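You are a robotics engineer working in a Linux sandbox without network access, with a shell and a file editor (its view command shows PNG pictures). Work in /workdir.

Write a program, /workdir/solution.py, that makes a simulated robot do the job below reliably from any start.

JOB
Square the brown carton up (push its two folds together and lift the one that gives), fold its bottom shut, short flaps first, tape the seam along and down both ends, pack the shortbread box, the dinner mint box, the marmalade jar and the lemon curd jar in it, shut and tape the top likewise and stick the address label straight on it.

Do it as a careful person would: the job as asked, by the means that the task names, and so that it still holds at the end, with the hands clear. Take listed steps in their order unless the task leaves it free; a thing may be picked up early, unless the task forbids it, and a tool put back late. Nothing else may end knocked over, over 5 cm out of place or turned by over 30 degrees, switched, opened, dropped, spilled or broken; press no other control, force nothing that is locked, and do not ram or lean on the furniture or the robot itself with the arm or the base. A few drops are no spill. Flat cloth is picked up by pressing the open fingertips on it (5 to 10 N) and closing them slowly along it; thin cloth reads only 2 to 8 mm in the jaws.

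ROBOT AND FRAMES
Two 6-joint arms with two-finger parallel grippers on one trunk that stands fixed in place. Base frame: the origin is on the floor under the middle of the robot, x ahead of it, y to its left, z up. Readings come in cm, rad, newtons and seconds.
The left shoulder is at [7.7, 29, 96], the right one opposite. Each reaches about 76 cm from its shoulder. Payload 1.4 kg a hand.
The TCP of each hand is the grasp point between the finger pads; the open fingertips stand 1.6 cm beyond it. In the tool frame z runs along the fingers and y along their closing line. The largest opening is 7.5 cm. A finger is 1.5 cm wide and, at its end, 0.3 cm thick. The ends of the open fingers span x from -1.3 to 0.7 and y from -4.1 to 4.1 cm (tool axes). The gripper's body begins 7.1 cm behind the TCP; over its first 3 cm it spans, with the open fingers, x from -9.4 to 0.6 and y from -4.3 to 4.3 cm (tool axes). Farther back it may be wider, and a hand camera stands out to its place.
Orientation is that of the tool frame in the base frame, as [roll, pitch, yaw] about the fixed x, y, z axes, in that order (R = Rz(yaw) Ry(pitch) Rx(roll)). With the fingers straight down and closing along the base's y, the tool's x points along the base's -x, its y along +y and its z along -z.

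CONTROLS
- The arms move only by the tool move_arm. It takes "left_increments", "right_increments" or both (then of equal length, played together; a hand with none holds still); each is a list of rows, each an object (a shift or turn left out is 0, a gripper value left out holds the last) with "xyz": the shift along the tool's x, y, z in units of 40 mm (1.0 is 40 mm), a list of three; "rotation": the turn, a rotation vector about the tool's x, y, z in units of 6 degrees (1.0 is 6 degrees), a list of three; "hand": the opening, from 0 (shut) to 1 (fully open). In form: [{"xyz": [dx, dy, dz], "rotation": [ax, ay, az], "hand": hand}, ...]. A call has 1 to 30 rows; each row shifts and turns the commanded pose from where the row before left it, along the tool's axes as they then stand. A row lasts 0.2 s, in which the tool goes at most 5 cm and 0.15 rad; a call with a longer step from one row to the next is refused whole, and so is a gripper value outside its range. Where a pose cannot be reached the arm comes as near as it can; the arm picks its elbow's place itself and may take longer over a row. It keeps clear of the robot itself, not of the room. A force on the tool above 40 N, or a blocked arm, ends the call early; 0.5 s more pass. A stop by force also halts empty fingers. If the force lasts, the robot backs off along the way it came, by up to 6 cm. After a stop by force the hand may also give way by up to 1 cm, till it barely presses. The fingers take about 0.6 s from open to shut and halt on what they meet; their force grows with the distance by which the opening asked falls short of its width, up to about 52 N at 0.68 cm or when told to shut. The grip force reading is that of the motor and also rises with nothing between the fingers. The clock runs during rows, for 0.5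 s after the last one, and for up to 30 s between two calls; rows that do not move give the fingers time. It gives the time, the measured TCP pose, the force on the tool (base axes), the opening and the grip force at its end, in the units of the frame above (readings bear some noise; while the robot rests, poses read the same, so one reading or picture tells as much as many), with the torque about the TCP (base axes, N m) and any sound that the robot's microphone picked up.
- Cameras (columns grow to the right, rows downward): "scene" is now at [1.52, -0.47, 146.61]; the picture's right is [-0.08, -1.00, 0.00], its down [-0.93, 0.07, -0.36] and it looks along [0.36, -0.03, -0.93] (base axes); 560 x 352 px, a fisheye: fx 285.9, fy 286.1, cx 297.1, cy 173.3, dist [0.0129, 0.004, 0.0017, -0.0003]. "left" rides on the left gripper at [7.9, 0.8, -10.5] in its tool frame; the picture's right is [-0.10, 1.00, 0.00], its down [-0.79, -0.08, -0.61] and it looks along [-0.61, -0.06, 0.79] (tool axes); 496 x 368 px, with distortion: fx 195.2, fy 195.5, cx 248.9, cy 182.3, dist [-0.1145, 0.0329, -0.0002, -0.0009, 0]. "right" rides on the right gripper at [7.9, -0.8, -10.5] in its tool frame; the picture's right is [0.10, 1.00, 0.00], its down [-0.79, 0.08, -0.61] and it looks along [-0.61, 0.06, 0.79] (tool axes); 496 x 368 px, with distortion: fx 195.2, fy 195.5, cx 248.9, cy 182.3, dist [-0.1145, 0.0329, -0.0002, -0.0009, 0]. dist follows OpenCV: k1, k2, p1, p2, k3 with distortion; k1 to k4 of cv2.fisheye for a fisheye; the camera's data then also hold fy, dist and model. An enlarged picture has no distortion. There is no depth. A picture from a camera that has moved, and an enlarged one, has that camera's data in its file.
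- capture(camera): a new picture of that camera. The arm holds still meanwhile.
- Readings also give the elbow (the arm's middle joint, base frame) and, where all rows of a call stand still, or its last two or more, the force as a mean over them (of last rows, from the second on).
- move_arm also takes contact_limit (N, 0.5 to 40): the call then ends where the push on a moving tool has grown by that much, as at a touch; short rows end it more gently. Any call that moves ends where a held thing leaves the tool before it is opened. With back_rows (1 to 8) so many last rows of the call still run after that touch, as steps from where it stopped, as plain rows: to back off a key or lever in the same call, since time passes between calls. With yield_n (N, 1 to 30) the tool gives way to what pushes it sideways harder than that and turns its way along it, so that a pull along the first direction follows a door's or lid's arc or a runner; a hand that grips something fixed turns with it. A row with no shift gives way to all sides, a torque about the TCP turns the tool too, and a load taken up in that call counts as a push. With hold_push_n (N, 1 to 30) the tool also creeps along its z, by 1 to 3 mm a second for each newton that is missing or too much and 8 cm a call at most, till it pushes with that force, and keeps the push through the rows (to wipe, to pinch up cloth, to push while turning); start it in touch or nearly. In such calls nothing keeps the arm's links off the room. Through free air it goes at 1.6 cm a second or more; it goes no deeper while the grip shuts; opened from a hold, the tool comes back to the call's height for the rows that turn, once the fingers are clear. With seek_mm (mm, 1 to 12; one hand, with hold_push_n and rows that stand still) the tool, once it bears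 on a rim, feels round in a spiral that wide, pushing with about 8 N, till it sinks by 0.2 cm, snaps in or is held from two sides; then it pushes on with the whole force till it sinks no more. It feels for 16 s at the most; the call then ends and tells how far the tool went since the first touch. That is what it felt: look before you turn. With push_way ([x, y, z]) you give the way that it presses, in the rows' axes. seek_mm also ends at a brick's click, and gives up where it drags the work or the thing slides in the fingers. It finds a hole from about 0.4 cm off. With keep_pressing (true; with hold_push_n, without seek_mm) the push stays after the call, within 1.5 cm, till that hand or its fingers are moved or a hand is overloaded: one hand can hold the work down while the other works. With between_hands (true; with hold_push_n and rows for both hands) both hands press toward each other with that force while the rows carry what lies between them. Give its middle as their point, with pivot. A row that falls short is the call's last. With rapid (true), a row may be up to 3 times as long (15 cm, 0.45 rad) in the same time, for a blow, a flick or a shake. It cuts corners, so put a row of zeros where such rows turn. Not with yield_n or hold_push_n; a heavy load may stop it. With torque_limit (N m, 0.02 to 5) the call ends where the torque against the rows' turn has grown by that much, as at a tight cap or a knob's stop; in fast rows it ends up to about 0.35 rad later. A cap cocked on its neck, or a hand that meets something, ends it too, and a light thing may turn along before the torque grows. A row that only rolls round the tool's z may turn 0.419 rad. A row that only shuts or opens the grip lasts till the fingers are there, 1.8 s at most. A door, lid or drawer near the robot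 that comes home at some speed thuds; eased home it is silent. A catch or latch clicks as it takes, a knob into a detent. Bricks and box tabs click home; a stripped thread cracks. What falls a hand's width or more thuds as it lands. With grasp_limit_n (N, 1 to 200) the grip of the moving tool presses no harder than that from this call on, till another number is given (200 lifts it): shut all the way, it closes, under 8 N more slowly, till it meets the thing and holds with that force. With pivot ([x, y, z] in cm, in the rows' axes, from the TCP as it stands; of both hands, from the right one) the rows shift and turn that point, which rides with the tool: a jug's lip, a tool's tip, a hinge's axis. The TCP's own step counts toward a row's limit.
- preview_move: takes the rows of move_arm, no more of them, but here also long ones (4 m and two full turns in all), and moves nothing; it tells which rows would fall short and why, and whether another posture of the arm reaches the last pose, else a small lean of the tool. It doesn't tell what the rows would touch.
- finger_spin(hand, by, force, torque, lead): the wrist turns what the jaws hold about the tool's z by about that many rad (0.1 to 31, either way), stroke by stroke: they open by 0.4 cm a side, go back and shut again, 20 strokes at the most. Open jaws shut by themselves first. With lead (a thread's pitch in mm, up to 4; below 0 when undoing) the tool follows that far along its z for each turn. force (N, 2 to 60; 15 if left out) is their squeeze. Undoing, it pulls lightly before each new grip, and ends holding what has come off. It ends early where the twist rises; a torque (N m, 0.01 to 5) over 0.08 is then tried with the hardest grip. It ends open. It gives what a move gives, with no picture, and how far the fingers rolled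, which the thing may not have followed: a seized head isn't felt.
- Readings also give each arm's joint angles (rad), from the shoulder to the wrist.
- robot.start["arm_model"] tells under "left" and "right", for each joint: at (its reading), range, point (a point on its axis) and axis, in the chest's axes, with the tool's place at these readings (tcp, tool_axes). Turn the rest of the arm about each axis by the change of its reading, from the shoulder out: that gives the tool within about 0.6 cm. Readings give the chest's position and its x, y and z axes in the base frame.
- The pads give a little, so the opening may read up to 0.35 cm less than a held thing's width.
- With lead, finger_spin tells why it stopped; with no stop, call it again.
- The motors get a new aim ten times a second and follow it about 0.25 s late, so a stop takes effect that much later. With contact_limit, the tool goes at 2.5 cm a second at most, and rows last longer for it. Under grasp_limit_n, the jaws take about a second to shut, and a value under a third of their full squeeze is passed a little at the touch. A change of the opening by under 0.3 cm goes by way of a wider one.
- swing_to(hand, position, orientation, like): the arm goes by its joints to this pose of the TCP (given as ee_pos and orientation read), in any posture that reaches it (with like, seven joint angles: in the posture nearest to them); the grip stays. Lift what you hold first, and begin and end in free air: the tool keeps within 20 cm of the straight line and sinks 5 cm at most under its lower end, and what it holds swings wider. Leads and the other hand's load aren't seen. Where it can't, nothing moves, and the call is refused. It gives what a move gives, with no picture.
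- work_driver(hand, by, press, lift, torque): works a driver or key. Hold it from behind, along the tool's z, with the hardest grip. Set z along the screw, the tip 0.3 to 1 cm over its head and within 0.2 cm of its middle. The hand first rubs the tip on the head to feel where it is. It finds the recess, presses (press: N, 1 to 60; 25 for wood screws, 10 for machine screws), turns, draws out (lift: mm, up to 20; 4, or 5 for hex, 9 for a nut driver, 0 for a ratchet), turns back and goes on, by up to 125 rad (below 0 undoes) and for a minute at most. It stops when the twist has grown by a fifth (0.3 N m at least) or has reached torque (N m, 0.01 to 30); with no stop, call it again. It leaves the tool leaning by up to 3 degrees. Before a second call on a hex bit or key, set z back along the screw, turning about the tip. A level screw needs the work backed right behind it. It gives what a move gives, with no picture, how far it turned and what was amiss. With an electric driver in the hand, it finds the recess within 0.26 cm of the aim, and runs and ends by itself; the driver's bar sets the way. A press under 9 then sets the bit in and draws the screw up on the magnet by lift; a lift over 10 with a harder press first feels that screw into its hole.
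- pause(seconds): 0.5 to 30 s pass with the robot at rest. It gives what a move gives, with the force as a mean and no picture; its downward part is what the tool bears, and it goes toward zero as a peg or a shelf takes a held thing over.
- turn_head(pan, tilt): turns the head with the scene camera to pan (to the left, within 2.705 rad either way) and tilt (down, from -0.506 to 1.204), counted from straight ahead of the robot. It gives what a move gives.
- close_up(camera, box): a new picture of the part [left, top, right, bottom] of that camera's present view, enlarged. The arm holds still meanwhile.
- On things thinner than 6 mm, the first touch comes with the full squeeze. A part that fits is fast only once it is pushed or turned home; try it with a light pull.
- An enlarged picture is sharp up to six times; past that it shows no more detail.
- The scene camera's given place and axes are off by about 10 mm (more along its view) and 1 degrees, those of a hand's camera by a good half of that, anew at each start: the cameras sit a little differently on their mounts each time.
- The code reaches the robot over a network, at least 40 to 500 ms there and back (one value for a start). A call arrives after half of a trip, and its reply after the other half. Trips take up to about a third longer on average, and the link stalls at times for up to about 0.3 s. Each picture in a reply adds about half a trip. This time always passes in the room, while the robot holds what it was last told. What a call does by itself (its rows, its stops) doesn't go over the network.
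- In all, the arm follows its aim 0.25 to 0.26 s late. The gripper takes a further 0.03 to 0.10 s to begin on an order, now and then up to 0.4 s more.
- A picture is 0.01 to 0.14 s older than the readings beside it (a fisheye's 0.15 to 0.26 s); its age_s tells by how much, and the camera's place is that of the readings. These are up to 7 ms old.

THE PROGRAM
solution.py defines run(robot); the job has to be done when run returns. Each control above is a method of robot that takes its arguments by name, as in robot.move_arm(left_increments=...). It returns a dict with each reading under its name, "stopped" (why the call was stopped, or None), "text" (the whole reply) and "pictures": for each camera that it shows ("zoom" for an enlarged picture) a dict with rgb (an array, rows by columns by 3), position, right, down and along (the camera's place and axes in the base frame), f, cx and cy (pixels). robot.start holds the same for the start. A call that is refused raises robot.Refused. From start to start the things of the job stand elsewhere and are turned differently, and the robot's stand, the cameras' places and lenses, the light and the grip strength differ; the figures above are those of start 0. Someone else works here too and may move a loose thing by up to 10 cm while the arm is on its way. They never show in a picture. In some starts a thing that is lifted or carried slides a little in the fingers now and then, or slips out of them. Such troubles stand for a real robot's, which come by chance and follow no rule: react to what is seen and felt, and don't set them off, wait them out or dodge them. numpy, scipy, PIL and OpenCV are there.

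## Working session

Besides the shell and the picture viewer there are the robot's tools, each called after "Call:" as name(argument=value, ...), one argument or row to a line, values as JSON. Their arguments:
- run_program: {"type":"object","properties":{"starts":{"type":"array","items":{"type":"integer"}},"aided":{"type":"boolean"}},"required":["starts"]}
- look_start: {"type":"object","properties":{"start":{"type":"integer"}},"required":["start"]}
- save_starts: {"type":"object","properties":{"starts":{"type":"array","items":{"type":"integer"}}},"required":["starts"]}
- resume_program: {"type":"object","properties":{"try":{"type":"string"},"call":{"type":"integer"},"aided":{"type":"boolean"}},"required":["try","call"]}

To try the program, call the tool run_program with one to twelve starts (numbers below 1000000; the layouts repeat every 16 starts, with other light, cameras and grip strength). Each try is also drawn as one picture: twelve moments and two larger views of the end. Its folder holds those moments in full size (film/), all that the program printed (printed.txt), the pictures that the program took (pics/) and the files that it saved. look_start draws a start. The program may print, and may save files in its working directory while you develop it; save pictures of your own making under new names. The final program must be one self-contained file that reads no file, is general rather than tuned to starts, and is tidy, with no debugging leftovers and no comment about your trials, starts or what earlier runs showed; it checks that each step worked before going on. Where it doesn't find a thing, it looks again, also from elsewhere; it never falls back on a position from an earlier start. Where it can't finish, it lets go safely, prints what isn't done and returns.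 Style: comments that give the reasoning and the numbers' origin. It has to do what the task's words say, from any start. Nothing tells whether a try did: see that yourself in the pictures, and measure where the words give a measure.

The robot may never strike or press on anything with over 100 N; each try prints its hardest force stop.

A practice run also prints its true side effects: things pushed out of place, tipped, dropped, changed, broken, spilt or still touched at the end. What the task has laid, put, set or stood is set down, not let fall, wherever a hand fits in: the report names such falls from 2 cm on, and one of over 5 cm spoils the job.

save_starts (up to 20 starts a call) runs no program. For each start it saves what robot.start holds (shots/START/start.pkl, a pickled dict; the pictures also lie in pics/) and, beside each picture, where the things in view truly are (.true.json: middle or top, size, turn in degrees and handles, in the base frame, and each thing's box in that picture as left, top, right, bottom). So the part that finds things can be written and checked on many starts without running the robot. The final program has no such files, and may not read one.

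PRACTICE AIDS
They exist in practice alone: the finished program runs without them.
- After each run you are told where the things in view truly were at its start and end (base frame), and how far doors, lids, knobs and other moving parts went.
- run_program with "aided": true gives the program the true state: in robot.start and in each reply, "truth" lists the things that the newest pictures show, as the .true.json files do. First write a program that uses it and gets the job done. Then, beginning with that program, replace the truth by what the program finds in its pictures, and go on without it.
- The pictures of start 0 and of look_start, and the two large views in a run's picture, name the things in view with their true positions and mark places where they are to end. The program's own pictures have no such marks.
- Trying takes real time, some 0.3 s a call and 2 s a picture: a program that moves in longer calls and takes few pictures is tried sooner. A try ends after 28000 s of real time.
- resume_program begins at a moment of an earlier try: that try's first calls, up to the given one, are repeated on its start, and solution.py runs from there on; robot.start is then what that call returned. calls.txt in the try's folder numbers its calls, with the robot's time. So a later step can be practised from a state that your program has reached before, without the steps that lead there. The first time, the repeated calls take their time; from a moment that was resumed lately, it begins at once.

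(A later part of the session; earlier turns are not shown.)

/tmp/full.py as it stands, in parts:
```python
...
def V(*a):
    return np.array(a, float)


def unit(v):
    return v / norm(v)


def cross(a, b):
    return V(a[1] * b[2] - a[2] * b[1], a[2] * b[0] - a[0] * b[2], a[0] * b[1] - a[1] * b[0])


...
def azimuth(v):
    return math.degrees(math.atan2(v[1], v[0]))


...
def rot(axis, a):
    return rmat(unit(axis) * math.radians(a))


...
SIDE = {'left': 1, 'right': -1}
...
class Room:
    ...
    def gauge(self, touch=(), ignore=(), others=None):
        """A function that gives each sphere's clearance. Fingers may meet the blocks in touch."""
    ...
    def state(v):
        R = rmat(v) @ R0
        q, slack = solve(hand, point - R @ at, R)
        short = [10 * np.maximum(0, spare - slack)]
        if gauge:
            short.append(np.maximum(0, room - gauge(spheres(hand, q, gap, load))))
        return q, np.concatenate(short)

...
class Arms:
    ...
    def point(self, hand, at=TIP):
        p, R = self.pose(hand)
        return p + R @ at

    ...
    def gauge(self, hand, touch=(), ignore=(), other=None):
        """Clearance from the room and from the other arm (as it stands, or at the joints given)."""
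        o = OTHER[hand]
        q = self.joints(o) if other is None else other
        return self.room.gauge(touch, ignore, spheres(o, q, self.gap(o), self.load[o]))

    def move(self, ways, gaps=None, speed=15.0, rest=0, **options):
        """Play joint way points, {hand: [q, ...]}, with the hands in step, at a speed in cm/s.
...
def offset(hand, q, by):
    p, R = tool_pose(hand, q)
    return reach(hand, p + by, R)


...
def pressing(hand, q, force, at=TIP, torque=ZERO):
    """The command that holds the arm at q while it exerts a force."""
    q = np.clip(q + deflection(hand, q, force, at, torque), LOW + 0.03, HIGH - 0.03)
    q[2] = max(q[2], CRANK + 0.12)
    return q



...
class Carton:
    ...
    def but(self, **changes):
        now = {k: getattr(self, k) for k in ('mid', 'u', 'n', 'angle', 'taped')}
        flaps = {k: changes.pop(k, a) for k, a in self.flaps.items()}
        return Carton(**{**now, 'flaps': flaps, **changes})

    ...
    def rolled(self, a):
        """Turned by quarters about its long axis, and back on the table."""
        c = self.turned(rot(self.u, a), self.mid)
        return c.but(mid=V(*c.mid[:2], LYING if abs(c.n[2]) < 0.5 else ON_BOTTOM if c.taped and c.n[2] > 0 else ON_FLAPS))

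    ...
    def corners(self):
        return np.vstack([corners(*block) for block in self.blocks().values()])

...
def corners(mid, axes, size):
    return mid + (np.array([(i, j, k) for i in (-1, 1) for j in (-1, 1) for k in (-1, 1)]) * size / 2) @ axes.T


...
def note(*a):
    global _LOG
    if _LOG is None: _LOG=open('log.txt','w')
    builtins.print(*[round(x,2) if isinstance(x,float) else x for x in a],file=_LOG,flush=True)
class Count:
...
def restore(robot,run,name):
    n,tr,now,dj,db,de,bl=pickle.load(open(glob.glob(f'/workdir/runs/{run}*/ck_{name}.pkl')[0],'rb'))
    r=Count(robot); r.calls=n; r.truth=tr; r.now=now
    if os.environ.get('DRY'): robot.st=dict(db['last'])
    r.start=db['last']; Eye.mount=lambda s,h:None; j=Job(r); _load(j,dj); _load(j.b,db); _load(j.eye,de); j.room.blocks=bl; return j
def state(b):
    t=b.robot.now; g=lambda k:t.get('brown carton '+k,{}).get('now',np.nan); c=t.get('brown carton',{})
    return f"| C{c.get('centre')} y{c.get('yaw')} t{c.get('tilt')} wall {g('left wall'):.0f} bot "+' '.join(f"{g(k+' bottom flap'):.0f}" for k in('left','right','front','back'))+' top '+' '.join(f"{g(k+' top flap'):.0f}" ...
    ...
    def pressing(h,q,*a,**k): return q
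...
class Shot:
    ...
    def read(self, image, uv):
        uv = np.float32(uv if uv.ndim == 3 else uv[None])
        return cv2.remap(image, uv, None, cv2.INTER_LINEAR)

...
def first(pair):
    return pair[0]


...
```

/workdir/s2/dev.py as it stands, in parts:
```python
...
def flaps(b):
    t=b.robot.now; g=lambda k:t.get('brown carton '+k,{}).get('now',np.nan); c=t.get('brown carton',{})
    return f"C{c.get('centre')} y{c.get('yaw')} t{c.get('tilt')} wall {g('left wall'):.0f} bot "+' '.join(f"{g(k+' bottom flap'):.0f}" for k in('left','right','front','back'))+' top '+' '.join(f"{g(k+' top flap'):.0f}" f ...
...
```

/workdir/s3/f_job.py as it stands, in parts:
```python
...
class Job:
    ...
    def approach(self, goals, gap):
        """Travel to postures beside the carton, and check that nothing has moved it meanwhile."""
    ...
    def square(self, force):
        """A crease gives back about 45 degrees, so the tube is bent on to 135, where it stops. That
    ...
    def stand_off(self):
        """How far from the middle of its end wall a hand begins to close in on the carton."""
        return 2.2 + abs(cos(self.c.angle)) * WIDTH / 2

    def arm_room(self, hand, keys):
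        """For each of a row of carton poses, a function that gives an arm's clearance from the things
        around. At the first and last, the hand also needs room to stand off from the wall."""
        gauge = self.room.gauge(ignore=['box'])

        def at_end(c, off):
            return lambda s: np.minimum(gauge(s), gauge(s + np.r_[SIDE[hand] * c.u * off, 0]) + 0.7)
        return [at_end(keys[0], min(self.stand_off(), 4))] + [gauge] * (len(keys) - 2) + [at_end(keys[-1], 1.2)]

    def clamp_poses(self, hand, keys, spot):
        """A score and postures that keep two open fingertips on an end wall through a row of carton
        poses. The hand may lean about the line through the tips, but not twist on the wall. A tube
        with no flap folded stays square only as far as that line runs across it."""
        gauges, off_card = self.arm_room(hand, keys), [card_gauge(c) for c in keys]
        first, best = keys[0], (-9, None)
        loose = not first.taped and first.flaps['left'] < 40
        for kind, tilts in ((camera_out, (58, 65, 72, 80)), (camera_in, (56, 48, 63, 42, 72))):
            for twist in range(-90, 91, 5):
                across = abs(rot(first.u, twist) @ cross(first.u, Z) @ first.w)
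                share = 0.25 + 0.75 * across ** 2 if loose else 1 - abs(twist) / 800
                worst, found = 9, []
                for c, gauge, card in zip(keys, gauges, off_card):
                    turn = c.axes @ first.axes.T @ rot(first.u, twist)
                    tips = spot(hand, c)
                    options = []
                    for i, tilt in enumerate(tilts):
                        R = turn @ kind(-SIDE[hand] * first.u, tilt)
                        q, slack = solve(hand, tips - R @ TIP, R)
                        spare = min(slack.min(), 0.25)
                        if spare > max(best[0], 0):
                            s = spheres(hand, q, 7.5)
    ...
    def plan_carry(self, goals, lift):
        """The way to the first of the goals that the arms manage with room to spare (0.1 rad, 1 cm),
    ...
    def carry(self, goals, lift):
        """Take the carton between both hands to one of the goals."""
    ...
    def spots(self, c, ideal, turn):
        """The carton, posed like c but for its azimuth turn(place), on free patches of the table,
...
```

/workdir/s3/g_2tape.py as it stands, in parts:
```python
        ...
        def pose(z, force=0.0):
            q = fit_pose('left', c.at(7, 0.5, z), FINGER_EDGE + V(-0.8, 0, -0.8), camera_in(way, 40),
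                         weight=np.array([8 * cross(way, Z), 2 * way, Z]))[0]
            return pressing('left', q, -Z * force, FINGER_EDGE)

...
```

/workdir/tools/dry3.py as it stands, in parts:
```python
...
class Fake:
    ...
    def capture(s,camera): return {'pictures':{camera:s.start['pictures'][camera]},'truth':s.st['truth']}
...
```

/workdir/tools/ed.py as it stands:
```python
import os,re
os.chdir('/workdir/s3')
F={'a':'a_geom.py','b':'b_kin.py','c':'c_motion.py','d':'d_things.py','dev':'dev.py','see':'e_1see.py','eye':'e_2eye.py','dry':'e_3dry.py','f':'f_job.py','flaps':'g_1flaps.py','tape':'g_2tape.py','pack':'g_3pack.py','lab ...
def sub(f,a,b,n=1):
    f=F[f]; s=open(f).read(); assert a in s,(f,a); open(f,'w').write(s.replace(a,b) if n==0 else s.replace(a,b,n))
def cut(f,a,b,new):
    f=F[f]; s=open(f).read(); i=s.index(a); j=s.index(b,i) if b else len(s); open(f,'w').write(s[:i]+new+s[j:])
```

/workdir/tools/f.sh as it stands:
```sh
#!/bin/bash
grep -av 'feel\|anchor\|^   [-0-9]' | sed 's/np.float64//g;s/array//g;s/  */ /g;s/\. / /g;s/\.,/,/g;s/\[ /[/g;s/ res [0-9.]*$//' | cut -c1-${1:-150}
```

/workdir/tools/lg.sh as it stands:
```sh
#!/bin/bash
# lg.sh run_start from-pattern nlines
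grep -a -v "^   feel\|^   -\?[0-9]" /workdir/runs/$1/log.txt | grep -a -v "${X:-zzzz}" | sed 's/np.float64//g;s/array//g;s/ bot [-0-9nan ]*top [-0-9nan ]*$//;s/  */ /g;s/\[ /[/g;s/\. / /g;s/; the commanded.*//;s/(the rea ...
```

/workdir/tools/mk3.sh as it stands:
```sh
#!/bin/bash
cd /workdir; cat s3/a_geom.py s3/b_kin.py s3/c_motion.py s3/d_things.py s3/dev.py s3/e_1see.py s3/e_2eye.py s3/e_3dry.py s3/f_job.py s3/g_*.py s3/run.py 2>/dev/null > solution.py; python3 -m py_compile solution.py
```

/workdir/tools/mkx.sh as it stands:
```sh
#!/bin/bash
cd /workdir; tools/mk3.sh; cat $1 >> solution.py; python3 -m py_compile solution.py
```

```bash
cd /workdir; X="preview\|anchor\|thing\|^(" W=170 tools/lg.sh 074_start17 "ckpt 1" 22; for r in 12 22 18 19 23 24 25; do echo -n "$r: "; awk '/== ckpt 2/{exit} /see#/{last=$0} /== ckpt 1 /{on=1; print last} on' runs/074_start$r/log.txt | grep -a "see#\|^carry\|^clamped\|^carried" | head -13 | sed -E 's/.*see#.*\| err.* a([0-9]+) .*/=\1/; s/^carry.*(\[[0-9., ]*\])$/\1/; s/^(clamped|carried).* t([0-9None]+) wall ([0-9]+).*/\3(t\2)/' | tr '\n' ' '; echo; done
```

```text
== ckpt 1 call 100 t 137.2
carry [36 -0 82.8] 83 0.11 [0, 7.5]
 approach 0.95 0.63
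clamped [([-1.6, 12.3, -0.1]), ([1.4, -12.4, -0.4])] | C[31.2, -11.4, 74.3] y-84.0 t1 wall 82
carried [([0.9, 12.1, 0.3]), ([-1.1, -12.3, 0.6])] | C[36.2, 0.5, 74.2] y-96.0 t0 wall 84
 see#106 0.86 [36.3 -0.2 82.6] 84 n0 a82 [3, -1, 1, 2] | err [0.2 0.1 -0.2] 0 a84 [1, 0, 0, 0] res 0.1
carry [34 -8 87.6] 84 0.12 [0, 7.5]
 approach 0.87 0.01
clamped [([1.1, 12.3, -1 ]), ([-1.2, -12.2, 0.6])] | CNone yNone tNone wall 86
carried [([0.1, 11.2, 1.3]), ([-0.5, -11.9, 0.9])] | CNone yNone tNone wall 54
 see#120 0.44 [29.5 -9.7 81.6] 98 n0 a59 [1, 0, 0, 0] | err [2.7 0.6 -6.3] -14 a67 [1, 0, 0, 0] res 4.1
AGAIN stand_up the carton was not found
 see#127 0.32 [24.5 -9.5 87.3] 72 n1 a90 [-4, -1, -2, 0] | err [-4 0.5 -0.6] -17 a67 [-4, -1, -2, 0] res 7.0
FAILED the carton was not found
12: =91 [7.5, 0] 88(t0) 91(t90) =92 
22: =90 [7.5, 0] 88(tNone) 87(tNone) =87 
18: =91 [7.5, 0] 89(t0) 89(t90) =89 
19: =88 [7.5, 0] 90(t0) 57(t90) =60 [7.5, 0] 86(t90) 85(t90) =85 
23: =90 [7.5, 0] 88(t0) 65(t90) =60 [7.5, 7.5] 95(t90) 97(t90) =97 
24: =88 [7.5, 0] 91(t0) 80(t90) =81 [7.5, 7.5] 93(t90) 95(t89) =95 
25: =89 [7.5, 0] 88(t0) 84(t90) =85 
```

View /workdir/runs/074_start17/film.png

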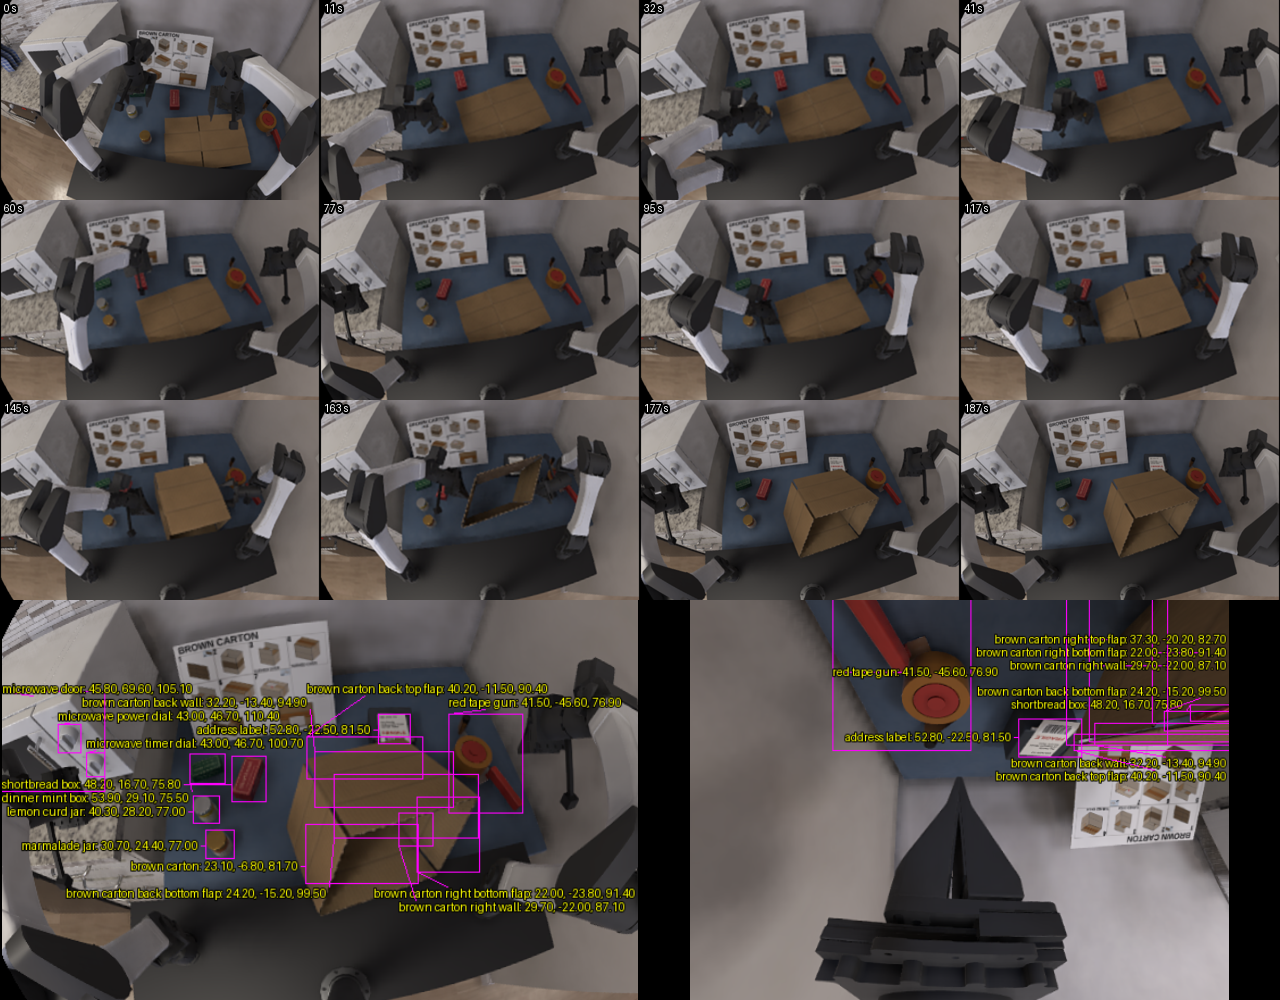

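```bash
cd /workdir; grep -a "ckpt 1 " runs/074_start19/log.txt runs/074_start23/log.txt; cat > tmp/x1.py <<'E'

def probe(j,tag,c,gaps):
    b=j.b; b.robot.capture(camera='scene'); T=b.robot.now
    P={k:V(*T['brown carton'+n]['centre']) for k,n in dict(l=' left wall',r=' right wall',f='',k=' back wall').items() if 'brown carton'+n in T}
    s=f"{tag} "
    mid=(P['l']+P['r'])/2 if 'l' in P and 'r' in P else (P['f']+P['k'])/2 if 'f' in P and 'k' in P else None
    if mid is not None and ({'l','r'}&set(P)) and ({'f','k'}&set(P)):
        u=unit(P['l']-mid if 'l' in P else mid-P['r']); a=unit(P['k']-mid if 'k' in P else mid-P['f']); a=a*np.sign(a@c.w); n=unit(cross(a,u)); out=cross(n,a)
        s+=f"a{np.degrees(np.arccos(-a@u)):.0f} mid{(mid-c.mid)@c.axes*(1,-1,1)} u{np.degrees(u@np.c_[c.w,c.n]).round()} roll{np.degrees(n@c.w):.0f} low{j.c.but(mid=mid,u=u,n=n,angle=np.degrees(np.arccos(-a@u))).corners()[:,2].min()-74:.1f}"
        for h in SIDE:
            d=b.point(h)-mid-SIDE[h]*u*12; R=b.pose(h)[1]
            s+=f" |{h[0]} {V(SIDE[h]*d@out,d@a,d@n)} y{np.degrees(R[:,1]@out)*np.sign(R[:,1]@a):.0f} F{(V(*b.last[h+'_force'])@np.c_[c.u,c.w,c.n]).round()}"
    note(s.replace('  ',' ').replace('. ',' '))
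def run(robot):
    job = restore(robot,'074_start19',1); b=job.b
    c=job.c.but(angle=90); c=c.rolled(90 if c.n @ cross(Z, c.u) > -0.7 else -90)
    goals=job.spots(c,V(38,-8),lambda place: np.clip(azimuth(job.c.u), 83, 87))
    keys,gaps,q=job.plan_carry(goals,2.0); squeeze=8.5
    job.approach({h: offset(h, q[h][0], SIDE[h] * keys[0].u * job.stand_off()) for h in SIDE}, gaps)
    pressed = {h: [pressing(h, p, -SIDE[h] * c.u * squeeze) for p, c in zip(q[h], keys)] for h in SIDE}
    b.move({h: [q[h][0], pressed[h][0]] for h in SIDE}, speed=7, rest=1)
    probe(job,0,keys[0],gaps)
    for k in range(1,len(keys)):
        b.move({h:[pressed[h][k]] for h in SIDE},speed=9); probe(job,k,keys[k],gaps)
E
tools/mkx.sh tmp/x1.py
```

```text
runs/074_start19/log.txt:== ckpt 1 call 56 t 82.2
runs/074_start23/log.txt:== ckpt 1 call 68 t 101.0
```

Call:
resume_program(
  try="074_start19",
  call=56,
  aided=true,
)

```text
start 19: the program ran to its end; ended at 108 s after 21 calls; force stops 0; side effects: gift carton left is still touched; gift carton is still touched; picture: runs/075_start19/film.png
truly, at the start (base frame, cm): brown carton middle [43.6, -7.4, 74.2], turned -98.0 degrees; shortbread box middle [39.6, 16.0, 75.8], turned 178.0 degrees; brown carton inside top [39.2, -6.7, 82.8], turned -98.0 degrees; dinner mint box middle [63.6, 9.5, 75.5], turned 110.0 degrees; marmalade jar middle [58.4, 21.0, 77.0], turned 179.0 degrees; lemon curd jar middle [40.1, 25.6, 77.0], turned 11.0 degrees; address label middle [67.1, -29.1, 81.5], turned -84.0 degrees; brown carton front bottom flap middle [34.4, -6.0, 74.2], turned to 0.0 degrees (shut 90.0, open 0.0); brown carton left bottom flap middle [35.3, -2.6, 74.9], turned to 0.0 degrees (shut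 90.0, open 0.0); brown carton back bottom flap middle [31.9, -22.8, 75.2], turned to 0.0 degrees (shut 90.0, open 0.0); brown carton left wall middle [44.2, -3.9, 74.9], turned to 2.0 degrees (shut 90.0, open 0.0); brown carton back wall middle [41.1, -24.2, 75.2], turned to 178.0 degrees (shut 90.0, open 0.0); brown carton front top flap middle [52.9, -8.8, 74.2], turned to 0.0 degrees (shut 90.0, open 0.0); brown carton left top flap middle [53.1, -5.2, 74.9], turned to 0.0 degrees (shut 90.0, open 0.0); brown carton back top flap middle [50.4, -25.6, 75.2], turned to 0.0 degrees (shut 90.0, open 0.0); microwave timer dial middle [53.0, 41.7, 100.7], turned to 0.0 degrees (shut 0.0, open 300.0)
truly, at the end (base frame, cm): brown carton middle [33.0, -7.7, 87.6], turned -68.0 degrees; shortbread box middle [39.6, 16.0, 75.8], turned 178.0 degrees; brown carton inside top [41.1, -4.5, 92.1], turned -68.0 degrees; dinner mint box middle [63.6, 9.5, 75.5], turned 110.0 degrees; marmalade jar middle [58.4, 21.0, 77.0], turned 179.0 degrees; lemon curd jar middle [40.1, 25.6, 77.0], turned 11.0 degrees; address label middle [67.1, -29.1, 81.5], turned -84.0 degrees; brown carton left wall middle [37.1, 2.2, 87.6], turned to 58.0 degrees (shut 90.0, open 0.0); brown carton left bottom flap middle [37.1, 2.2, 96.6], turned to 0.0 degrees (shut 90.0, open 0.0); brown carton right wall middle [46.1, -20.5, 87.6], turned to 58.0 degrees (shut 90.0, open 0.0); brown carton left top flap middle [37.1, 2.1, 78.7], turned to 1.2 degrees (shut 90.0, open 0.0); brown carton right bottom flap middle [46.0, -20.5, 96.6], turned to -0.1 degrees (shut 90.0, open 0.0); brown carton front bottom flap middle [33.1, -7.7, 97.0], turned to 0.5 degrees (shut 90.0, open 0.0); brown carton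 right top flap middle [46.0, -20.5, 78.7], turned to -0.1 degrees (shut 90.0, open 0.0); brown carton front top flap middle [33.1, -7.7, 78.3], turned to 0.5 degrees (shut 90.0, open 0.0); brown carton back wall middle [50.1, -10.5, 87.6], turned to 122.0 degrees (shut 90.0, open 0.0)
truly, parts that move: brown carton front bottom flap turns from 90 (shut) to 0 (open) degrees: 0 at the start, 0 to 0.5 on the way, 0.5 at the end; brown carton left bottom flap turns from 90 (shut) to 0 (open) degrees: 0 at the start, 0 to 0 on the way, 0 at the end; brown carton back bottom flap turns from 90 (shut) to 0 (open) degrees: 0 at the start, 0 to 0 on the way, 0 at the end; brown carton left wall turns from 90 (shut) to 0 (open) degrees: 2 at the start, 2 to 135 on the way, 58 at the end; brown carton back wall turns from 90 (shut) to 0 (open) degrees: 178 at the start, 45 to 178 on the way, 122 at the end; brown carton front top flap turns from 90 (shut) to 0 (open) degrees: 0 at the start, 0 to 0.5 on the way, 0.5 at the end; brown carton left top flap turns from 90 (shut) to 0 (open) degrees: 0 at the start, 0 to 2.8 on the way, 1.2 at the end; brown carton back top flap turns from 90 (shut) to 0 (open) degrees: 0 at the start, -0.3 to 0 on the way, -0.3 at the end
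```

```bash
cd /workdir; cat runs/075_start19/log.txt | cut -c1-200
```

```text
carry [38.  -8.  87.6] 83 0.16 [7.5, 0]
  approach 0.83 0.16
0 a90 mid[-0.4 0.2 -0.2] u[0 2.] roll-0 low0.0 |l [ 0.6 -0.5 -0 ] y-1 F[ 9 -1 3.] |r [-0.1 -0.4 0.3] y44 F[-9 -0 -1.]
1 a86 mid[-0.4 -0.8 -0.1] u[-3 3.] roll2 low0.0 |l [ 0.6 -0.3 -0.1] y-1 F[ 8 -4 -1.] |r [-0 -0.2 0.4] y45 F[-9 -4 -3.]
2 a85 mid[-0.6 -1 -0.5] u[-4 4.] roll2 low0.1 |l [ 0.7 0 -0.2] y-1 F[ 6 -4 -1.] |r [-0 -0.1 0.5] y45 F[-9 -1 -1.]
3 a83 mid[-0.8 -1.2 -0.7] u[-5 4.] roll2 low0.0 |l [ 0.8 0.4 -0.2] y-1 F[ 7 -3 -2.] |r [-0.1 0.1 0.5] y46 F[-9 -3 -3.]
4 a81 mid[-0.7 -1.3 -1.1] u[-7 4.] roll2 low-0.1 |l [ 0.8 0.9 -0 ] y-1 F[ 8 -5 0.] |r [0 0.1 0.8] y46 F[-9 -2 -4.]
5 a81 mid[-0.8 -1.1 -1.2] u[-8 3.] roll2 low0.3 |l [0.8 1.2 0.4] y-1 F[ 7 -0 -3.] |r [0 0.1 0.8] y46 F[-11  2 -1.]
6 a81 mid[-0.7 -0.7 -1.3] u[-8 3.] roll2 low0.8 |l [0.8 1.4 0.7] y-1 F[ 7 -9 3.] |r [ 0.1 -0.2 1.2] y45 F[-11  7 -3.]
7 a78 mid[-0.6 0.3 -1.7] u[-12  1.] roll1 low-0.0 |l [0.8 1.4 1.2] y-1 F[ 4 -3 -1.] |r [ 0.1 -1.8 1.6] y-45 F[-7 2 -0.]
8 a59 mid[-0.7 3.7 0 ] u[-27 -0.] roll-0 low-0.1 |l [0.9 1.5 1.1] y-1 F[1 1 2.] |r [-0.4 -9.6 1 ] y-41 F[-1 -1 1.]
```

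```bash
cd /workdir; cat > tmp/e1.py <<'E'
exec(open('/workdir/tools/ed.py').read())
sub('f',"""        loose = not first.taped and first.flaps['left'] < 40
""","""        loose = not first.taped and first.flaps['left'] < 40
        # As a lying tube is lifted it gives some 10 degrees toward flat, so it is held 5 past square.
        past = rot(first.n, 5 * (loose and first.n[2] < 0.5))
""")
sub('f',"turn = c.axes @ first.axes.T @ rot(first.u, twist)","turn = c.axes @ first.axes.T @ past @ rot(first.u, twist)")
cut('f',"        pressed = {h: [pressing(h, p, -SIDE","        gauge = self.room.gauge(ignore=['box'])\n        clear =","""        # To lift, each arm has to overcome half the weight and its own friction.
        pressed = {h: [pressing(h, p, -SIDE[h] * c.u * squeeze + Z * 1.5 * (k > 0 and lift > 0))
                       for k, (p, c) in enumerate(zip(q[h], keys))] for h in SIDE}
        # Touch first: a pressing command also lies higher up, and the tips would stick where they land.
        b.move({h: [q[h][0], pressed[h][0]] for h in SIDE}, speed=7, rest=1)
        note('clamped', [b.point(h) - keys[0].mid for h in SIDE], state(b))
        # It is let go as it is lowered: tips that slid down a squeezed tube would let it fold up.
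        b.move({h: pressed[h][1:-1] if lift else pressed[h][1:] for h in SIDE}, speed=9)
        c = keys[-1]
        note('carried', [b.point(h) - c.mid for h in SIDE], state(b))
        held = (b.point('left') + b.point('right')) / 2
""")
E
python3 tmp/e1.py; python3 - <<'E'
s=open('/workdir/tmp/x1.py').read()
s=s[:s.index('    keys,gaps,q=job')]+"""    mv=b.move
    def move(*a,**k):
        mv(*a,**k)
        if k.get('speed') in(7,9): probe(job,k.get('speed'),job.c.but(angle=90) if not hasattr(job,'_k') else goals[0],None); job._k=1
    b.move=move
    job.carry(goals,2.0)
"""
open('/workdir/tmp/x1.py','w').write(s)
E
tools/mkx.sh tmp/x1.py; sed -n '/def carry/,/def spots/p' s3/f_job.py
```

```text
    def carry(self, goals, lift):
        """Take the carton between both hands to one of the goals."""
        b = self.b
        # The open tube buckles sideways under more than a few newtons.
        squeeze = 10 if self.c.taped else 8.5
        keys, gaps, q = self.plan_carry(goals, lift)
        self.approach({h: offset(h, q[h][0], SIDE[h] * keys[0].u * self.stand_off()) for h in SIDE}, gaps)
        # To lift, each arm has to overcome half the weight and its own friction.
        pressed = {h: [pressing(h, p, -SIDE[h] * c.u * squeeze + Z * 1.5 * (k > 0 and lift > 0))
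                       for k, (p, c) in enumerate(zip(q[h], keys))] for h in SIDE}
        # Touch first: a pressing command also lies higher up, and the tips would stick where they land.
        b.move({h: [q[h][0], pressed[h][0]] for h in SIDE}, speed=7, rest=1)
        note('clamped', [b.point(h) - keys[0].mid for h in SIDE], state(b))
        # It is let go as it is lowered: tips that slid down a squeezed tube would let it fold up.
        b.move({h: pressed[h][1:-1] if lift else pressed[h][1:] for h in SIDE}, speed=9)
        c = keys[-1]
        note('carried', [b.point(h) - c.mid for h in SIDE], state(b))
        held = (b.point('left') + b.point('right')) / 2
        gauge = self.room.gauge(ignore=['box'])
        clear = {h: max((offset(h, q[h][-1], SIDE[h] * c.u * off) for off in (3.5, 2.3, 1.2)),
                        key=lambda k: min(0.3, gauge(spheres(h, k, gaps[h])).min())) for h in SIDE}
        b.move({h: [q[h][-1], clear[h]] for h in SIDE}, speed=7)
        before = self.c
        self.place_carton(c.but(mid=V(*held[:2], c.mid[2])))
        self.see_carton(before, *([self.c.rolled(-90), self.c.rolled(90)] if lift else []))

    def spots(self, c, ideal, turn):
```

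Call:
resume_program(
  try="074_start19",
  call=56,
  aided=true,
)

```text
start 19: the program ran to its end; ended at 100 s after 9 calls; force stops 0; side effects: none; picture: runs/076_start19/film.png
truly, at the start (base frame, cm): brown carton middle [43.6, -7.4, 74.2], turned -98.0 degrees; shortbread box middle [39.6, 16.0, 75.8], turned 178.0 degrees; brown carton inside top [39.2, -6.7, 82.8], turned -98.0 degrees; dinner mint box middle [63.6, 9.5, 75.5], turned 110.0 degrees; marmalade jar middle [58.4, 21.0, 77.0], turned 179.0 degrees; lemon curd jar middle [40.1, 25.6, 77.0], turned 11.0 degrees; address label middle [67.1, -29.1, 81.5], turned -84.0 degrees; brown carton front bottom flap middle [34.4, -6.0, 74.2], turned to 0.0 degrees (shut 90.0, open 0.0); brown carton left bottom flap middle [35.3, -2.6, 74.9], turned to 0.0 degrees (shut 90.0, open 0.0); brown carton back bottom flap middle [31.9, -22.8, 75.2], turned to 0.0 degrees (shut 90.0, open 0.0); brown carton left wall middle [44.2, -3.9, 74.9], turned to 2.0 degrees (shut 90.0, open 0.0); brown carton back wall middle [41.1, -24.2, 75.2], turned to 178.0 degrees (shut 90.0, open 0.0); brown carton front top flap middle [52.9, -8.8, 74.2], turned to 0.0 degrees (shut 90.0, open 0.0); brown carton left top flap middle [53.1, -5.2, 74.9], turned to 0.0 degrees (shut 90.0, open 0.0); brown carton back top flap middle [50.4, -25.6, 75.2], turned to 0.0 degrees (shut 90.0, open 0.0); microwave timer dial middle [53.0, 41.7, 100.7], turned to 0.0 degrees (shut 0.0, open 300.0)
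truly, at the end (base frame, cm): brown carton middle [29.2, -7.4, 87.6], turned -100.0 degrees; shortbread box middle [39.6, 16.0, 75.8], turned 178.0 degrees; brown carton inside top [37.7, -8.9, 92.1], turned -100.0 degrees; dinner mint box middle [63.6, 9.5, 75.5], turned 110.0 degrees; marmalade jar middle [58.4, 21.0, 77.0], turned 179.0 degrees; lemon curd jar middle [40.1, 25.6, 77.0], turned 11.0 degrees; address label middle [67.1, -29.1, 81.5], turned -84.0 degrees; brown carton left wall middle [40.1, 4.0, 87.6], turned to 96.3 degrees (shut 90.0, open 0.0); brown carton right wall middle [35.7, -20.0, 87.6], turned to 96.3 degrees (shut 90.0, open 0.0); brown carton left bottom flap middle [40.1, 4.0, 96.6], turned to 0.0 degrees (shut 90.0, open 0.0); brown carton right bottom flap middle [35.7, -20.0, 96.6], turned to -0.1 degrees (shut 90.0, open 0.0); brown carton left top flap middle [40.1, 3.9, 78.7], turned to 1.2 degrees (shut 90.0, open 0.0); brown carton right top flap middle [35.7, -20.0, 78.7], turned to -0.1 degrees (shut 90.0, open 0.0); brown carton back wall middle [46.5, -8.6, 87.6], turned to 83.7 degrees (shut 90.0, open 0.0); brown carton back bottom flap middle [46.5, -8.6, 97.0], turned to 0.0 degrees (shut 90.0, open 0.0); brown carton front bottom flap middle [29.2, -7.4, 97.0], turned to 0.5 degrees (shut 90.0, open 0.0)
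truly, parts that move: brown carton front bottom flap turns from 90 (shut) to 0 (open) degrees: 0 at the start, 0 to 0.5 on the way, 0.5 at the end; brown carton left bottom flap turns from 90 (shut) to 0 (open) degrees: 0 at the start, 0 to 0 on the way, 0 at the end; brown carton back bottom flap turns from 90 (shut) to 0 (open) degrees: 0 at the start, 0 to 0 on the way, 0 at the end; brown carton left wall turns from 90 (shut) to 0 (open) degrees: 2 at the start, 2 to 96.3 on the way, 96.3 at the end; brown carton back wall turns from 90 (shut) to 0 (open) degrees: 178 at the start, 83.7 to 178 on the way, 83.7 at the end; brown carton front top flap turns from 90 (shut) to 0 (open) degrees: 0 at the start, 0 to 0 on the way, 0 at the end; brown carton left top flap turns from 90 (shut) to 0 (open) degrees: 0 at the start, 0 to 1.2 on the way, 1.2 at the end; brown carton back top flap turns from 90 (shut) to 0 (open) degrees: 0 at the start, -0.3 to 0 on the way, -0.3 at the end
```

```bash
cd /workdir; cat runs/076_start19/log.txt | grep -v "^cl\|^carried" | cut -c1-200; X="preview\|anchor\|^(\|^roll\|  gun" W=150 tools/lg.sh 074_start12 "ckpt 7" 16; grep -a -B4 -A1 "AGAIN.*\(blocked\|label\)" runs/074_start12/log.txt | tools/f.sh 150; grep -ah "laid" runs/074*/log.txt | tools/f.sh | tr '\n' ' '
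```

```text
carry [38.  -8.  87.6] 83 0.18 [0, 7.5]
  approach 0.84 0.18
7 a94 mid[-0.2 0.3 -0.2] u[-1 0.] roll-0 low-0.0 |l [ 0.7 -0.2 -0.1] y-40 F[10 -1 -8.] |r [ 0.3 -0.5 0.3] y-0 F[-10 -1  0.]
9 a96 mid[ 0 -0.2 1.4] u[3 0.] roll-2 low1.0 |l [ 0.7 -0.5 -0.3] y-38 F[9 3 0.] |r [0.3 1.2 1.4] y1 F[-9 -0 0.]
7 a96 mid[-0 -0.1 0 ] u[ 3 -0.] roll0 low-0.1 |l [ 3.9 -0.5 -0.4] y37 F[-1 -1 0.] |r [ 3.7 0.7 -0.1] y2 F[ 3 -3 1.]
  see#65 0.91 [38.  -8.1 87.3] 80 n1 a96 [1, -2, 0, 1] | err [ 0.1 -0.1 -0.3] -0 a96 [0, 0, 0, 0] res 0.1
== ckpt 7 call 206 t 430.0
 see#207 0.96 [49.3 -11.7 79 ] 84 n1 a90 [2, -1, 1, 0] | err [0.1 0 -0.2] 0 a90 [2, 0, 1, 1] res 0.0
place dinner mint box left 5.36 [37.7 16 75.5] [34.2 7.2 75.5]
 below 0.92 [0.6 -0.4 -0.3] 1.22
pinch dinner mint box left 4.47 [0.3 -0.3 -0.1]
set 0.44 4.47 | C[57.9, -12.6, 79.2] y-96.0 t90 wall 90 bot 90 9
 below 1.0 [0.1 1.5 0.9] 2.4
pinch dinner mint box right 4.47 [0.3 3 -0.1]
pack dinner mint box right [(-0.8, 'box floor', 59), (-0.5, 'table', 59)] [(1.2, 'box flap near', 11), (2.8, 'box wall near', 59)]
set 2.32 4.47 | C[57.1, -12.6, 79.2] y-96.0 t90 wall 90 bot 90 n
AGAIN pack the dinner mint box could not be set down
set 0.0 4.47 | C[57.1, -12.6, 79.2] y-96.0 t90 wall 90 bot 90 n
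 see#239 1.01 [48.6 -11.7 79 ] 84 n1 a90 [1, -1, 2, 1] | err [0.1 -0 -0.2] -0 a90 [1, 0, 2, -1] res 0.0
 see#245 1.00 [48.5 -11.7 79 ] 84 n1 a90 [1, -1, 2, 1] | err [0.1 0 -0.2] 0 a90 [1, 0, 2, -1] res 0.0
 below 1.0 [0.2 1.4 0.9] 2.05
pinch dinner mint box right 4.47 [0.5 3 -0.1]
pack dinner mint box right [(-0.8, 'box floor', 59), (-0.5, 'table', 59)] [(1.1, 'box flap near', 11), (2.8, 'box flap left', 31)]
carry [44 -14 78.9] 129 0.18 [7.5, 0]
 approach 0.93 0.31
clamped [([-6 , 10.8, 2.1]), ([5.9, -10.3, 1.1])] | C[52.9, -17.8, 79.2] y-60.0 t90 wall 90 bot 90 nan nan 90 top 90 90 90 90
STOP 419 stopped in row 6 (left hand): the arm was blocked (hand on something outside); t [7.49, 0.0]
AGAIN take_label stopped in row 6 (left hand): the arm was blocked (hand on something outside); the commanded pose is now the measured one
--
 thing 426 gun 0.91 [58 -53.8 76.9] None None
label grip 2.5 48 [11.8 -11.8 89.4]
label below 0.95 [-0.2 0.8 1.5] [0 -0 -0.1]
label held 0.33 [2.2 2.5 1.2] 47.48 -370.73
AGAIN take_label the label is not in the hand
 see#438 0.90 [43.9 -14.7 78.9] 127 n1 a90 [90, 81, 88, 88] | err [-0 0.1 -0.3] -0 a90 [90, 90, 90, 90]
 laid [-0.3 0.1 0 ] [-0.5 0.1 -0.4]  laid [-0.2 -0.1 0 ] [-0.3 -0.2 -0.2]  laid [-0.3 -0.3 0 ] [-0.2 -0.1 -0.3]  laid [-0.2 -0.2 0 ] [0.2 -0.2 1.6]  laid [0 -0.3 0 ] [-0.1 -0.4 0 ]  laid [0.1 -0.3 0 ] [-0.2 -0.4 -0.1]  laid [0.2 -0.2 0 ] [-0.1 -0.4 0.1]  laid [-0.1 0.2 0 ] [-0.5 -0.1 0.1]  laid [0.2 -0.2 0 ] [-0.3 -0.1 -0.3]  laid [0.2 -0.3 0 ] [-0.3 -0.1 -0.1]  laid [0.3 -0 0 ] [-0.3 -0.1 -0.1]  laid [0.4 -0 0 ] [-0 -0.1 0.1]  laid [0 -0.3 0 ] [-0.1 -0.2 -0.1]  laid [0.1 -0 0 ] [-0.2 -0.2 -0.5]  laid [-0.1 -0.4 0 ] [-0.4 -0.5 -0.4]  laid [-0.3 -0.3 0 ] [-0.4 -0.2 -0.2]  laid [-0 -0.1 0 ] [0 0.1 -0.3]  laid [-0.3 -0.1 0 ] [-0.1 -0.1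 -0.2]  laid [-0.1 -0.1 0 ] [-0.2 -0.1 -0.2]  laid [-0.3 -0.1 0 ] [-0.1 0.2 0.1]  laid [-0.1 -0.3 0 ] [-0.2 -0.3 -0.2]  laid [-0.2 -0.2 0 ] [-0.3 -0.1 -0.1]  laid [-0.2 0.1 0 ] [-0.3 0 -0 ]  laid [-0.3 -0.1 0 ] [-0.4 -0.1 0.3]  laid [-0.3 -0.5 0 ] [-0.3 -0.5 -0.2]  laid [-0.3 -0.2 0 ] [-0.4 -0.3 -0.5]  laid [-0.4 -0.1 0 ] [-0.5 -0.3 -0.5]  laid [-0.4 -0.3 0 ] [-0.6 -0.2 -0.6] 
```

```bash
cd /workdir; cat s3/g_3pack.py
```

```text
    # ------------------------------------------------------------ the goods

    def pinches(self, name, packing, margin=0):
        """Ways to pinch a thing where it stands, the best first, as (score, hand, posture). For
        packing the hand has to stand as it will in the carton: tilted by 6 on a box, by 40 on a jar."""
        mid, axes, size = self.room.blocks[name]
        jar, found = abs(size[0] - size[1]) < 0.1, []
        gauge = self.room.gauge(['box'] if self.c.angle < 10 else [], [name])
        for hand in [self.packer] if packing else SIDE:
            if jar:
                outward = azimuth(mid - V(6, 30 * SIDE[hand], 0))
                ways = [(heading(outward + a), tilt, 0, 0, abs(a) / 300 + abs(tilt - 40) / 200)
                        for a in range(-120, 121, 15) for tilt in ((40,) if packing else (0, 20, 40, 50, 58))]
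            elif packing:
                ways = [(s * axes[:, 0], 6, lean, size[0] / 2 - 2.4, abs(lean) / 30)
                        for s in (1, -1) for lean in (0, 6, -6)]
            else:
                ways = [(rot(Z, skew) @ axes[:, 0] * s, tilt, lean, along, (abs(lean) + abs(skew) + 2 * abs(along)) / 30)
                        for s in (1, -1) for tilt in (0, 15, 30, 42, 49) for along in (0, -1.5, -3, 2)
                        for lean, skew in [(0, 0)] + [k * V(*a) for k in (1, -1) for a in ((7, 0), (10, 10), (10, 18), (12, 27))]]
            for way, tilt, lean, along, cost in ways:
                R = rot(way, lean) @ camera_out(way, tilt)
                tip = V(*mid[:2], TABLE + (3.6 if jar else 1.2 + abs(lean) / 30)) + way * along
                p = tip - R @ TIP + jar * way * TIP[2] * sin(tilt)
                q, slack = solve(hand, p, R)
                above, slack_above = solve(hand, p + Z * 7, R)
                spare = min(slack.min(), slack_above.min())
                if spare > 0.035 + 0.07 * margin:
                    clear = min(gauge(spheres(hand, k, 7.5)).min() for k in (q, above))
                    if clear > 0.4 + 0.35 * margin:
                        found.append((min(clear, 0.9) + 3 * min(spare, 0.25) - cost - 0.3 * (hand == 'right'), hand, q))
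        return sorted(found, key=lambda f: -f[0])

    def pick(self, name, choose):
        """Pinch a thing as choose() says, by hand and posture, and lift it. Returns the hand."""
        b, size = self.b, GOODS[name]
        self.see(name)
        for _ in range(4):
            hand, q = choose()
            mid, axes = self.poses[name]
            self.rest([OTHER[hand]])
            b.travel({hand: offset(hand, q, Z * 7)}, 7.5)
            # It may have been moved while the arm was on its way.
            support, seen, turned = self.eye.below(name, mid, axes, hand)
            note('  below', support, seen - mid, azimuth(turned[:, 0]) - azimuth(axes[:, 0]))
            if support > 0.55 and norm((seen - mid)[:2]) < 1.7 and turned[:, 0] @ axes[:, 0] > cos(10):
                break
            self.rest()
            self.see(name)
            if norm(self.poses[name][0] - mid) < 0.6 and self.poses[name][1][:, 0] @ axes[:, 0] > cos(5):
                b.travel({hand: offset(hand, q, Z * 7)}, 7.5)
                seen = seen if support > 0.55 else mid
                break
        else:
            raise Failed(f'the {name} does not stay put')
        # Part of what the hand's camera sees as an offset is the hand's unknown lean.
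        aside = 0.6 * (seen - mid) * (1, 1, 0)
        q = offset(hand, q, aside)
        b.move({hand: [offset(hand, q, Z * z) for z in (5, 2.5, 0)]}, speed=9)
        b.grip(hand, 0, grasp_limit_n=25)
        note('pinch', name, hand, b.gap(hand), b.point(hand) - mid)
        if not size[1] - 0.8 < b.gap(hand) < size[1] + 1.6 and not DRY:
            b.grip(hand, 7.5)
            b.shift({hand: Z * 7})
            raise Failed(f'the {name} is not in the hand')
        self.hold(hand, name, mid + aside, axes)
        b.move({hand: [pressing(hand, offset(hand, q, Z * z), Z * GOODS_WEIGHT, ZERO) for z in (0, 3.5, 7)]}, speed=12)
        return hand

    def set_down(self, hand, q, height, opening):
        """Lower what the hand holds from `height` to the posture q, let go and rise again."""
        b, name = self.b, self.holds[hand][0]
        way = [offset(hand, q, Z * z) for z in np.linspace(height, 0, int(height / 3) + 2)]
        b.travel({hand: pressing(hand, way[0], Z * GOODS_WEIGHT, ZERO)})
        b.move({hand: [pressing(hand, k, Z * GOODS_WEIGHT, ZERO) for k in way[1:-1]]}, speed=12)
        b.move({hand: [offset(hand, q, -Z * 0.3)]}, speed=5)
        short = b.pose(hand)[0][2] - tool_pose(hand, q)[0][2]
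        note('set', short, b.gap(hand), state(b)[:50])
        if short > 2.2 or b.gap(hand) < 1 and not DRY:
            b.move({hand: way[::-1]}, speed=12)
            raise Failed(f'the {name} could not be set down')
        self.poses[name] = self.held(hand)
        self.release(hand, min(7.5, b.gap(hand) + opening))
        b.move({hand: way[-2::-1]}, speed=14)

    def stand(self, hand, mid, axes):
        name, at, held = self.holds[hand]
        self.set_down(hand, reach(hand, mid, axes @ held.T, at), 7, 3)
        self.place(name, mid, axes)

    def plan_move(self, name, free):
        """The best way to stand a thing elsewhere, clear of the blocks in `free` too: a score, whether
        it can be taken for packing there, its middle and axes there, and the hand and posture to pinch it."""
        places, kinds, options = self.free_places(name, free), set(), [(-99, False)]
        for score, hand, q in self.pinches(name, False):
            kind = (hand, *np.round(tool_pose(hand, q)[1][:, 2] * 1.6))
            if kind not in kinds and len(kinds) < 9:
                kinds.add(kind)
                rating, *place = self.best_place(name, hand, q, places)
                options += [(rating + 2 * score, *place, hand, q)] if place else []
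        return max(options, key=first)

    def bring(self, name, free):
        plan = []

        def choose():
            plan[:] = self.plan_move(name, free)
            expect(plan[2:], f'the {name} cannot be stood anywhere better')
            note('place', name, plan[4], plan[0], self.room.blocks[name][0], plan[2])
            return plan[4:]

        self.stand(self.pick(name, choose), *plan[2:4])
        self.rest()

    def fetch(self, name):
        """Bring a thing to where it can be taken for packing, after any other that takes up that place."""
        blocks = self.room.blocks
        if not self.plan_move(name, {})[1]:
            for other in [n for n in GOODS if n != name and n in blocks]:
                block = blocks.pop(other)
                plan = self.plan_move(name, {})
                blocks[other] = block
                if plan[1]:
                    self.bring(other, {'wanted': (*plan[2:4], GOODS[name] + 5)})
                    break
        self.bring(name, {})

    def free_places(self, name, free):
        """Free places on the table for a thing, the best first, as (score, middle, turn)."""
        mid, axes, size = self.room.blocks[name]
        others = Room()
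        others.blocks = {**self.room.blocks, **free}
        gauge, eye, options = others.gauge(ignore=['table', name]), self.eye, []
        for x in np.arange(max(eye.front + 4, 24), 62, 3):
            for y in np.arange(eye.side + 98, -20, -2.5):
                for turn in (0, 30, -30, 60, -60, 90, -90):
                    there, T = V(x, y, mid[2]), rot(Z, turn)
                    body = outline(there, T @ axes, size)
                    clear = min(gauge(body).min(), body[:, 0].min() - eye.front, eye.side + 102 - body[:, 1].max())
                    if clear > 2.2:
                        options.append((min(clear, 5) - 0.06 * norm(there[:2] - V(38, 25)) - abs(turn) / 150, there, T))
        return sorted(options, key=lambda o: -o[0])

    def best_place(self, name, hand, q, places):
        """For a thing pinched at posture q: the first four parts of such a plan, at the best of the places."""
        mid, axes, size = was = self.room.blocks[name]
        p, R = tool_pose(hand, q)
        gauge, best = self.room.gauge(ignore=[name]), (-99,)
        for score, there, T in places:
            if score < best[0]:
                break
            q, slack = solve(hand, there + T @ (p - mid), T @ R)
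            if slack.min() > 0.12 and gauge(spheres(hand, q, 7.5)).min() > 0.2:
                self.room.blocks[name] = block = (there, T @ axes, size)
                cost = 0 if self.pinches(name, True, 1) else 3 if self.pinches(name, True) else 6
                best = max(best, (score - cost, cost < 6, *block[:2]), key=first)
        self.room.blocks[name] = was
        return best

    def slot(self, name, hand):
        """Where a thing's middle goes in the carton, and the hand's axes there. With its camera the hand
        is 20 cm long, so it only fits in lengthwise; it leans so that the fingers' roots clear the side wall."""
        c, (u, w), size = self.c, SLOTS[name], GOODS[name]
        R = rot(c.u, math.copysign(8, -w)) @ camera_out(-SIDE[hand] * c.u, 40 if 'jar' in name else 6)
        return c.at(u * SIDE[hand], w, CARD + 0.3 + size[2] / 2 - HEIGHT), R

    def pack(self, name):
        b = self.b

        def choose():
            for _ in range(3):
                ways = self.pinches(name, True)
                if ways:
                    return ways[0][1:]
                self.fetch(name)
                self.see(name)
            raise Failed(f'the {name} cannot be taken')

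        self.see_carton()
        hand = self.pick(name, choose)
        q = reach(hand, *self.slot(name, hand), self.holds[hand][1])
        note('pack', name, hand, whois(b, hand, q, GOODS[name][1] + 1), whois(b, hand, offset(hand, q, Z * 10), GOODS[name][1]))
        told_inside(self, hand, q, name)
        self.set_down(hand, q, 20.5, 1.2)
        self.room.drop(name)
        told_packed(self, name, hand)
        self.rest([hand])

    def choose_packer(self):
        """The left hand packs if it reaches into the carton well enough, else the right one."""
        def spare(hand):
            poses = [(*self.slot(name, hand), 0 if 'jar' in name else 3) for name in SLOTS]
            return min(solve(hand, p - SIDE[hand] * self.c.u * along, R)[1].min() for p, R, along in poses)
        self.packer = 'left' if spare('left') > min(0.0, spare('right')) else 'right'
        note('packer', self.packer, spare('left'), spare('right'))

    def make_room(self):
        """Stand aside the goods that are behind the carton or too near its left fold."""
        c = self.c
        fold = c.mid + c.u * LENGTH / 2 - c.across * WIDTH / 2
        zone = Room()
        zone.blocks = {'fold': (V(*(fold + c.u * 2.5)[:2], TABLE), c.axes, V(8, 20, 18)),
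                       'behind': (V(50, fold[1] - 50, TABLE), I3, V(100, 100, 20))}
        for name in sorted(GOODS, key=lambda n: self.room.blocks[n][0][0]):
            if zone.gauge()(outline(*self.room.blocks[name])).min() < 0:
                self.bring(name, zone.blocks)
```

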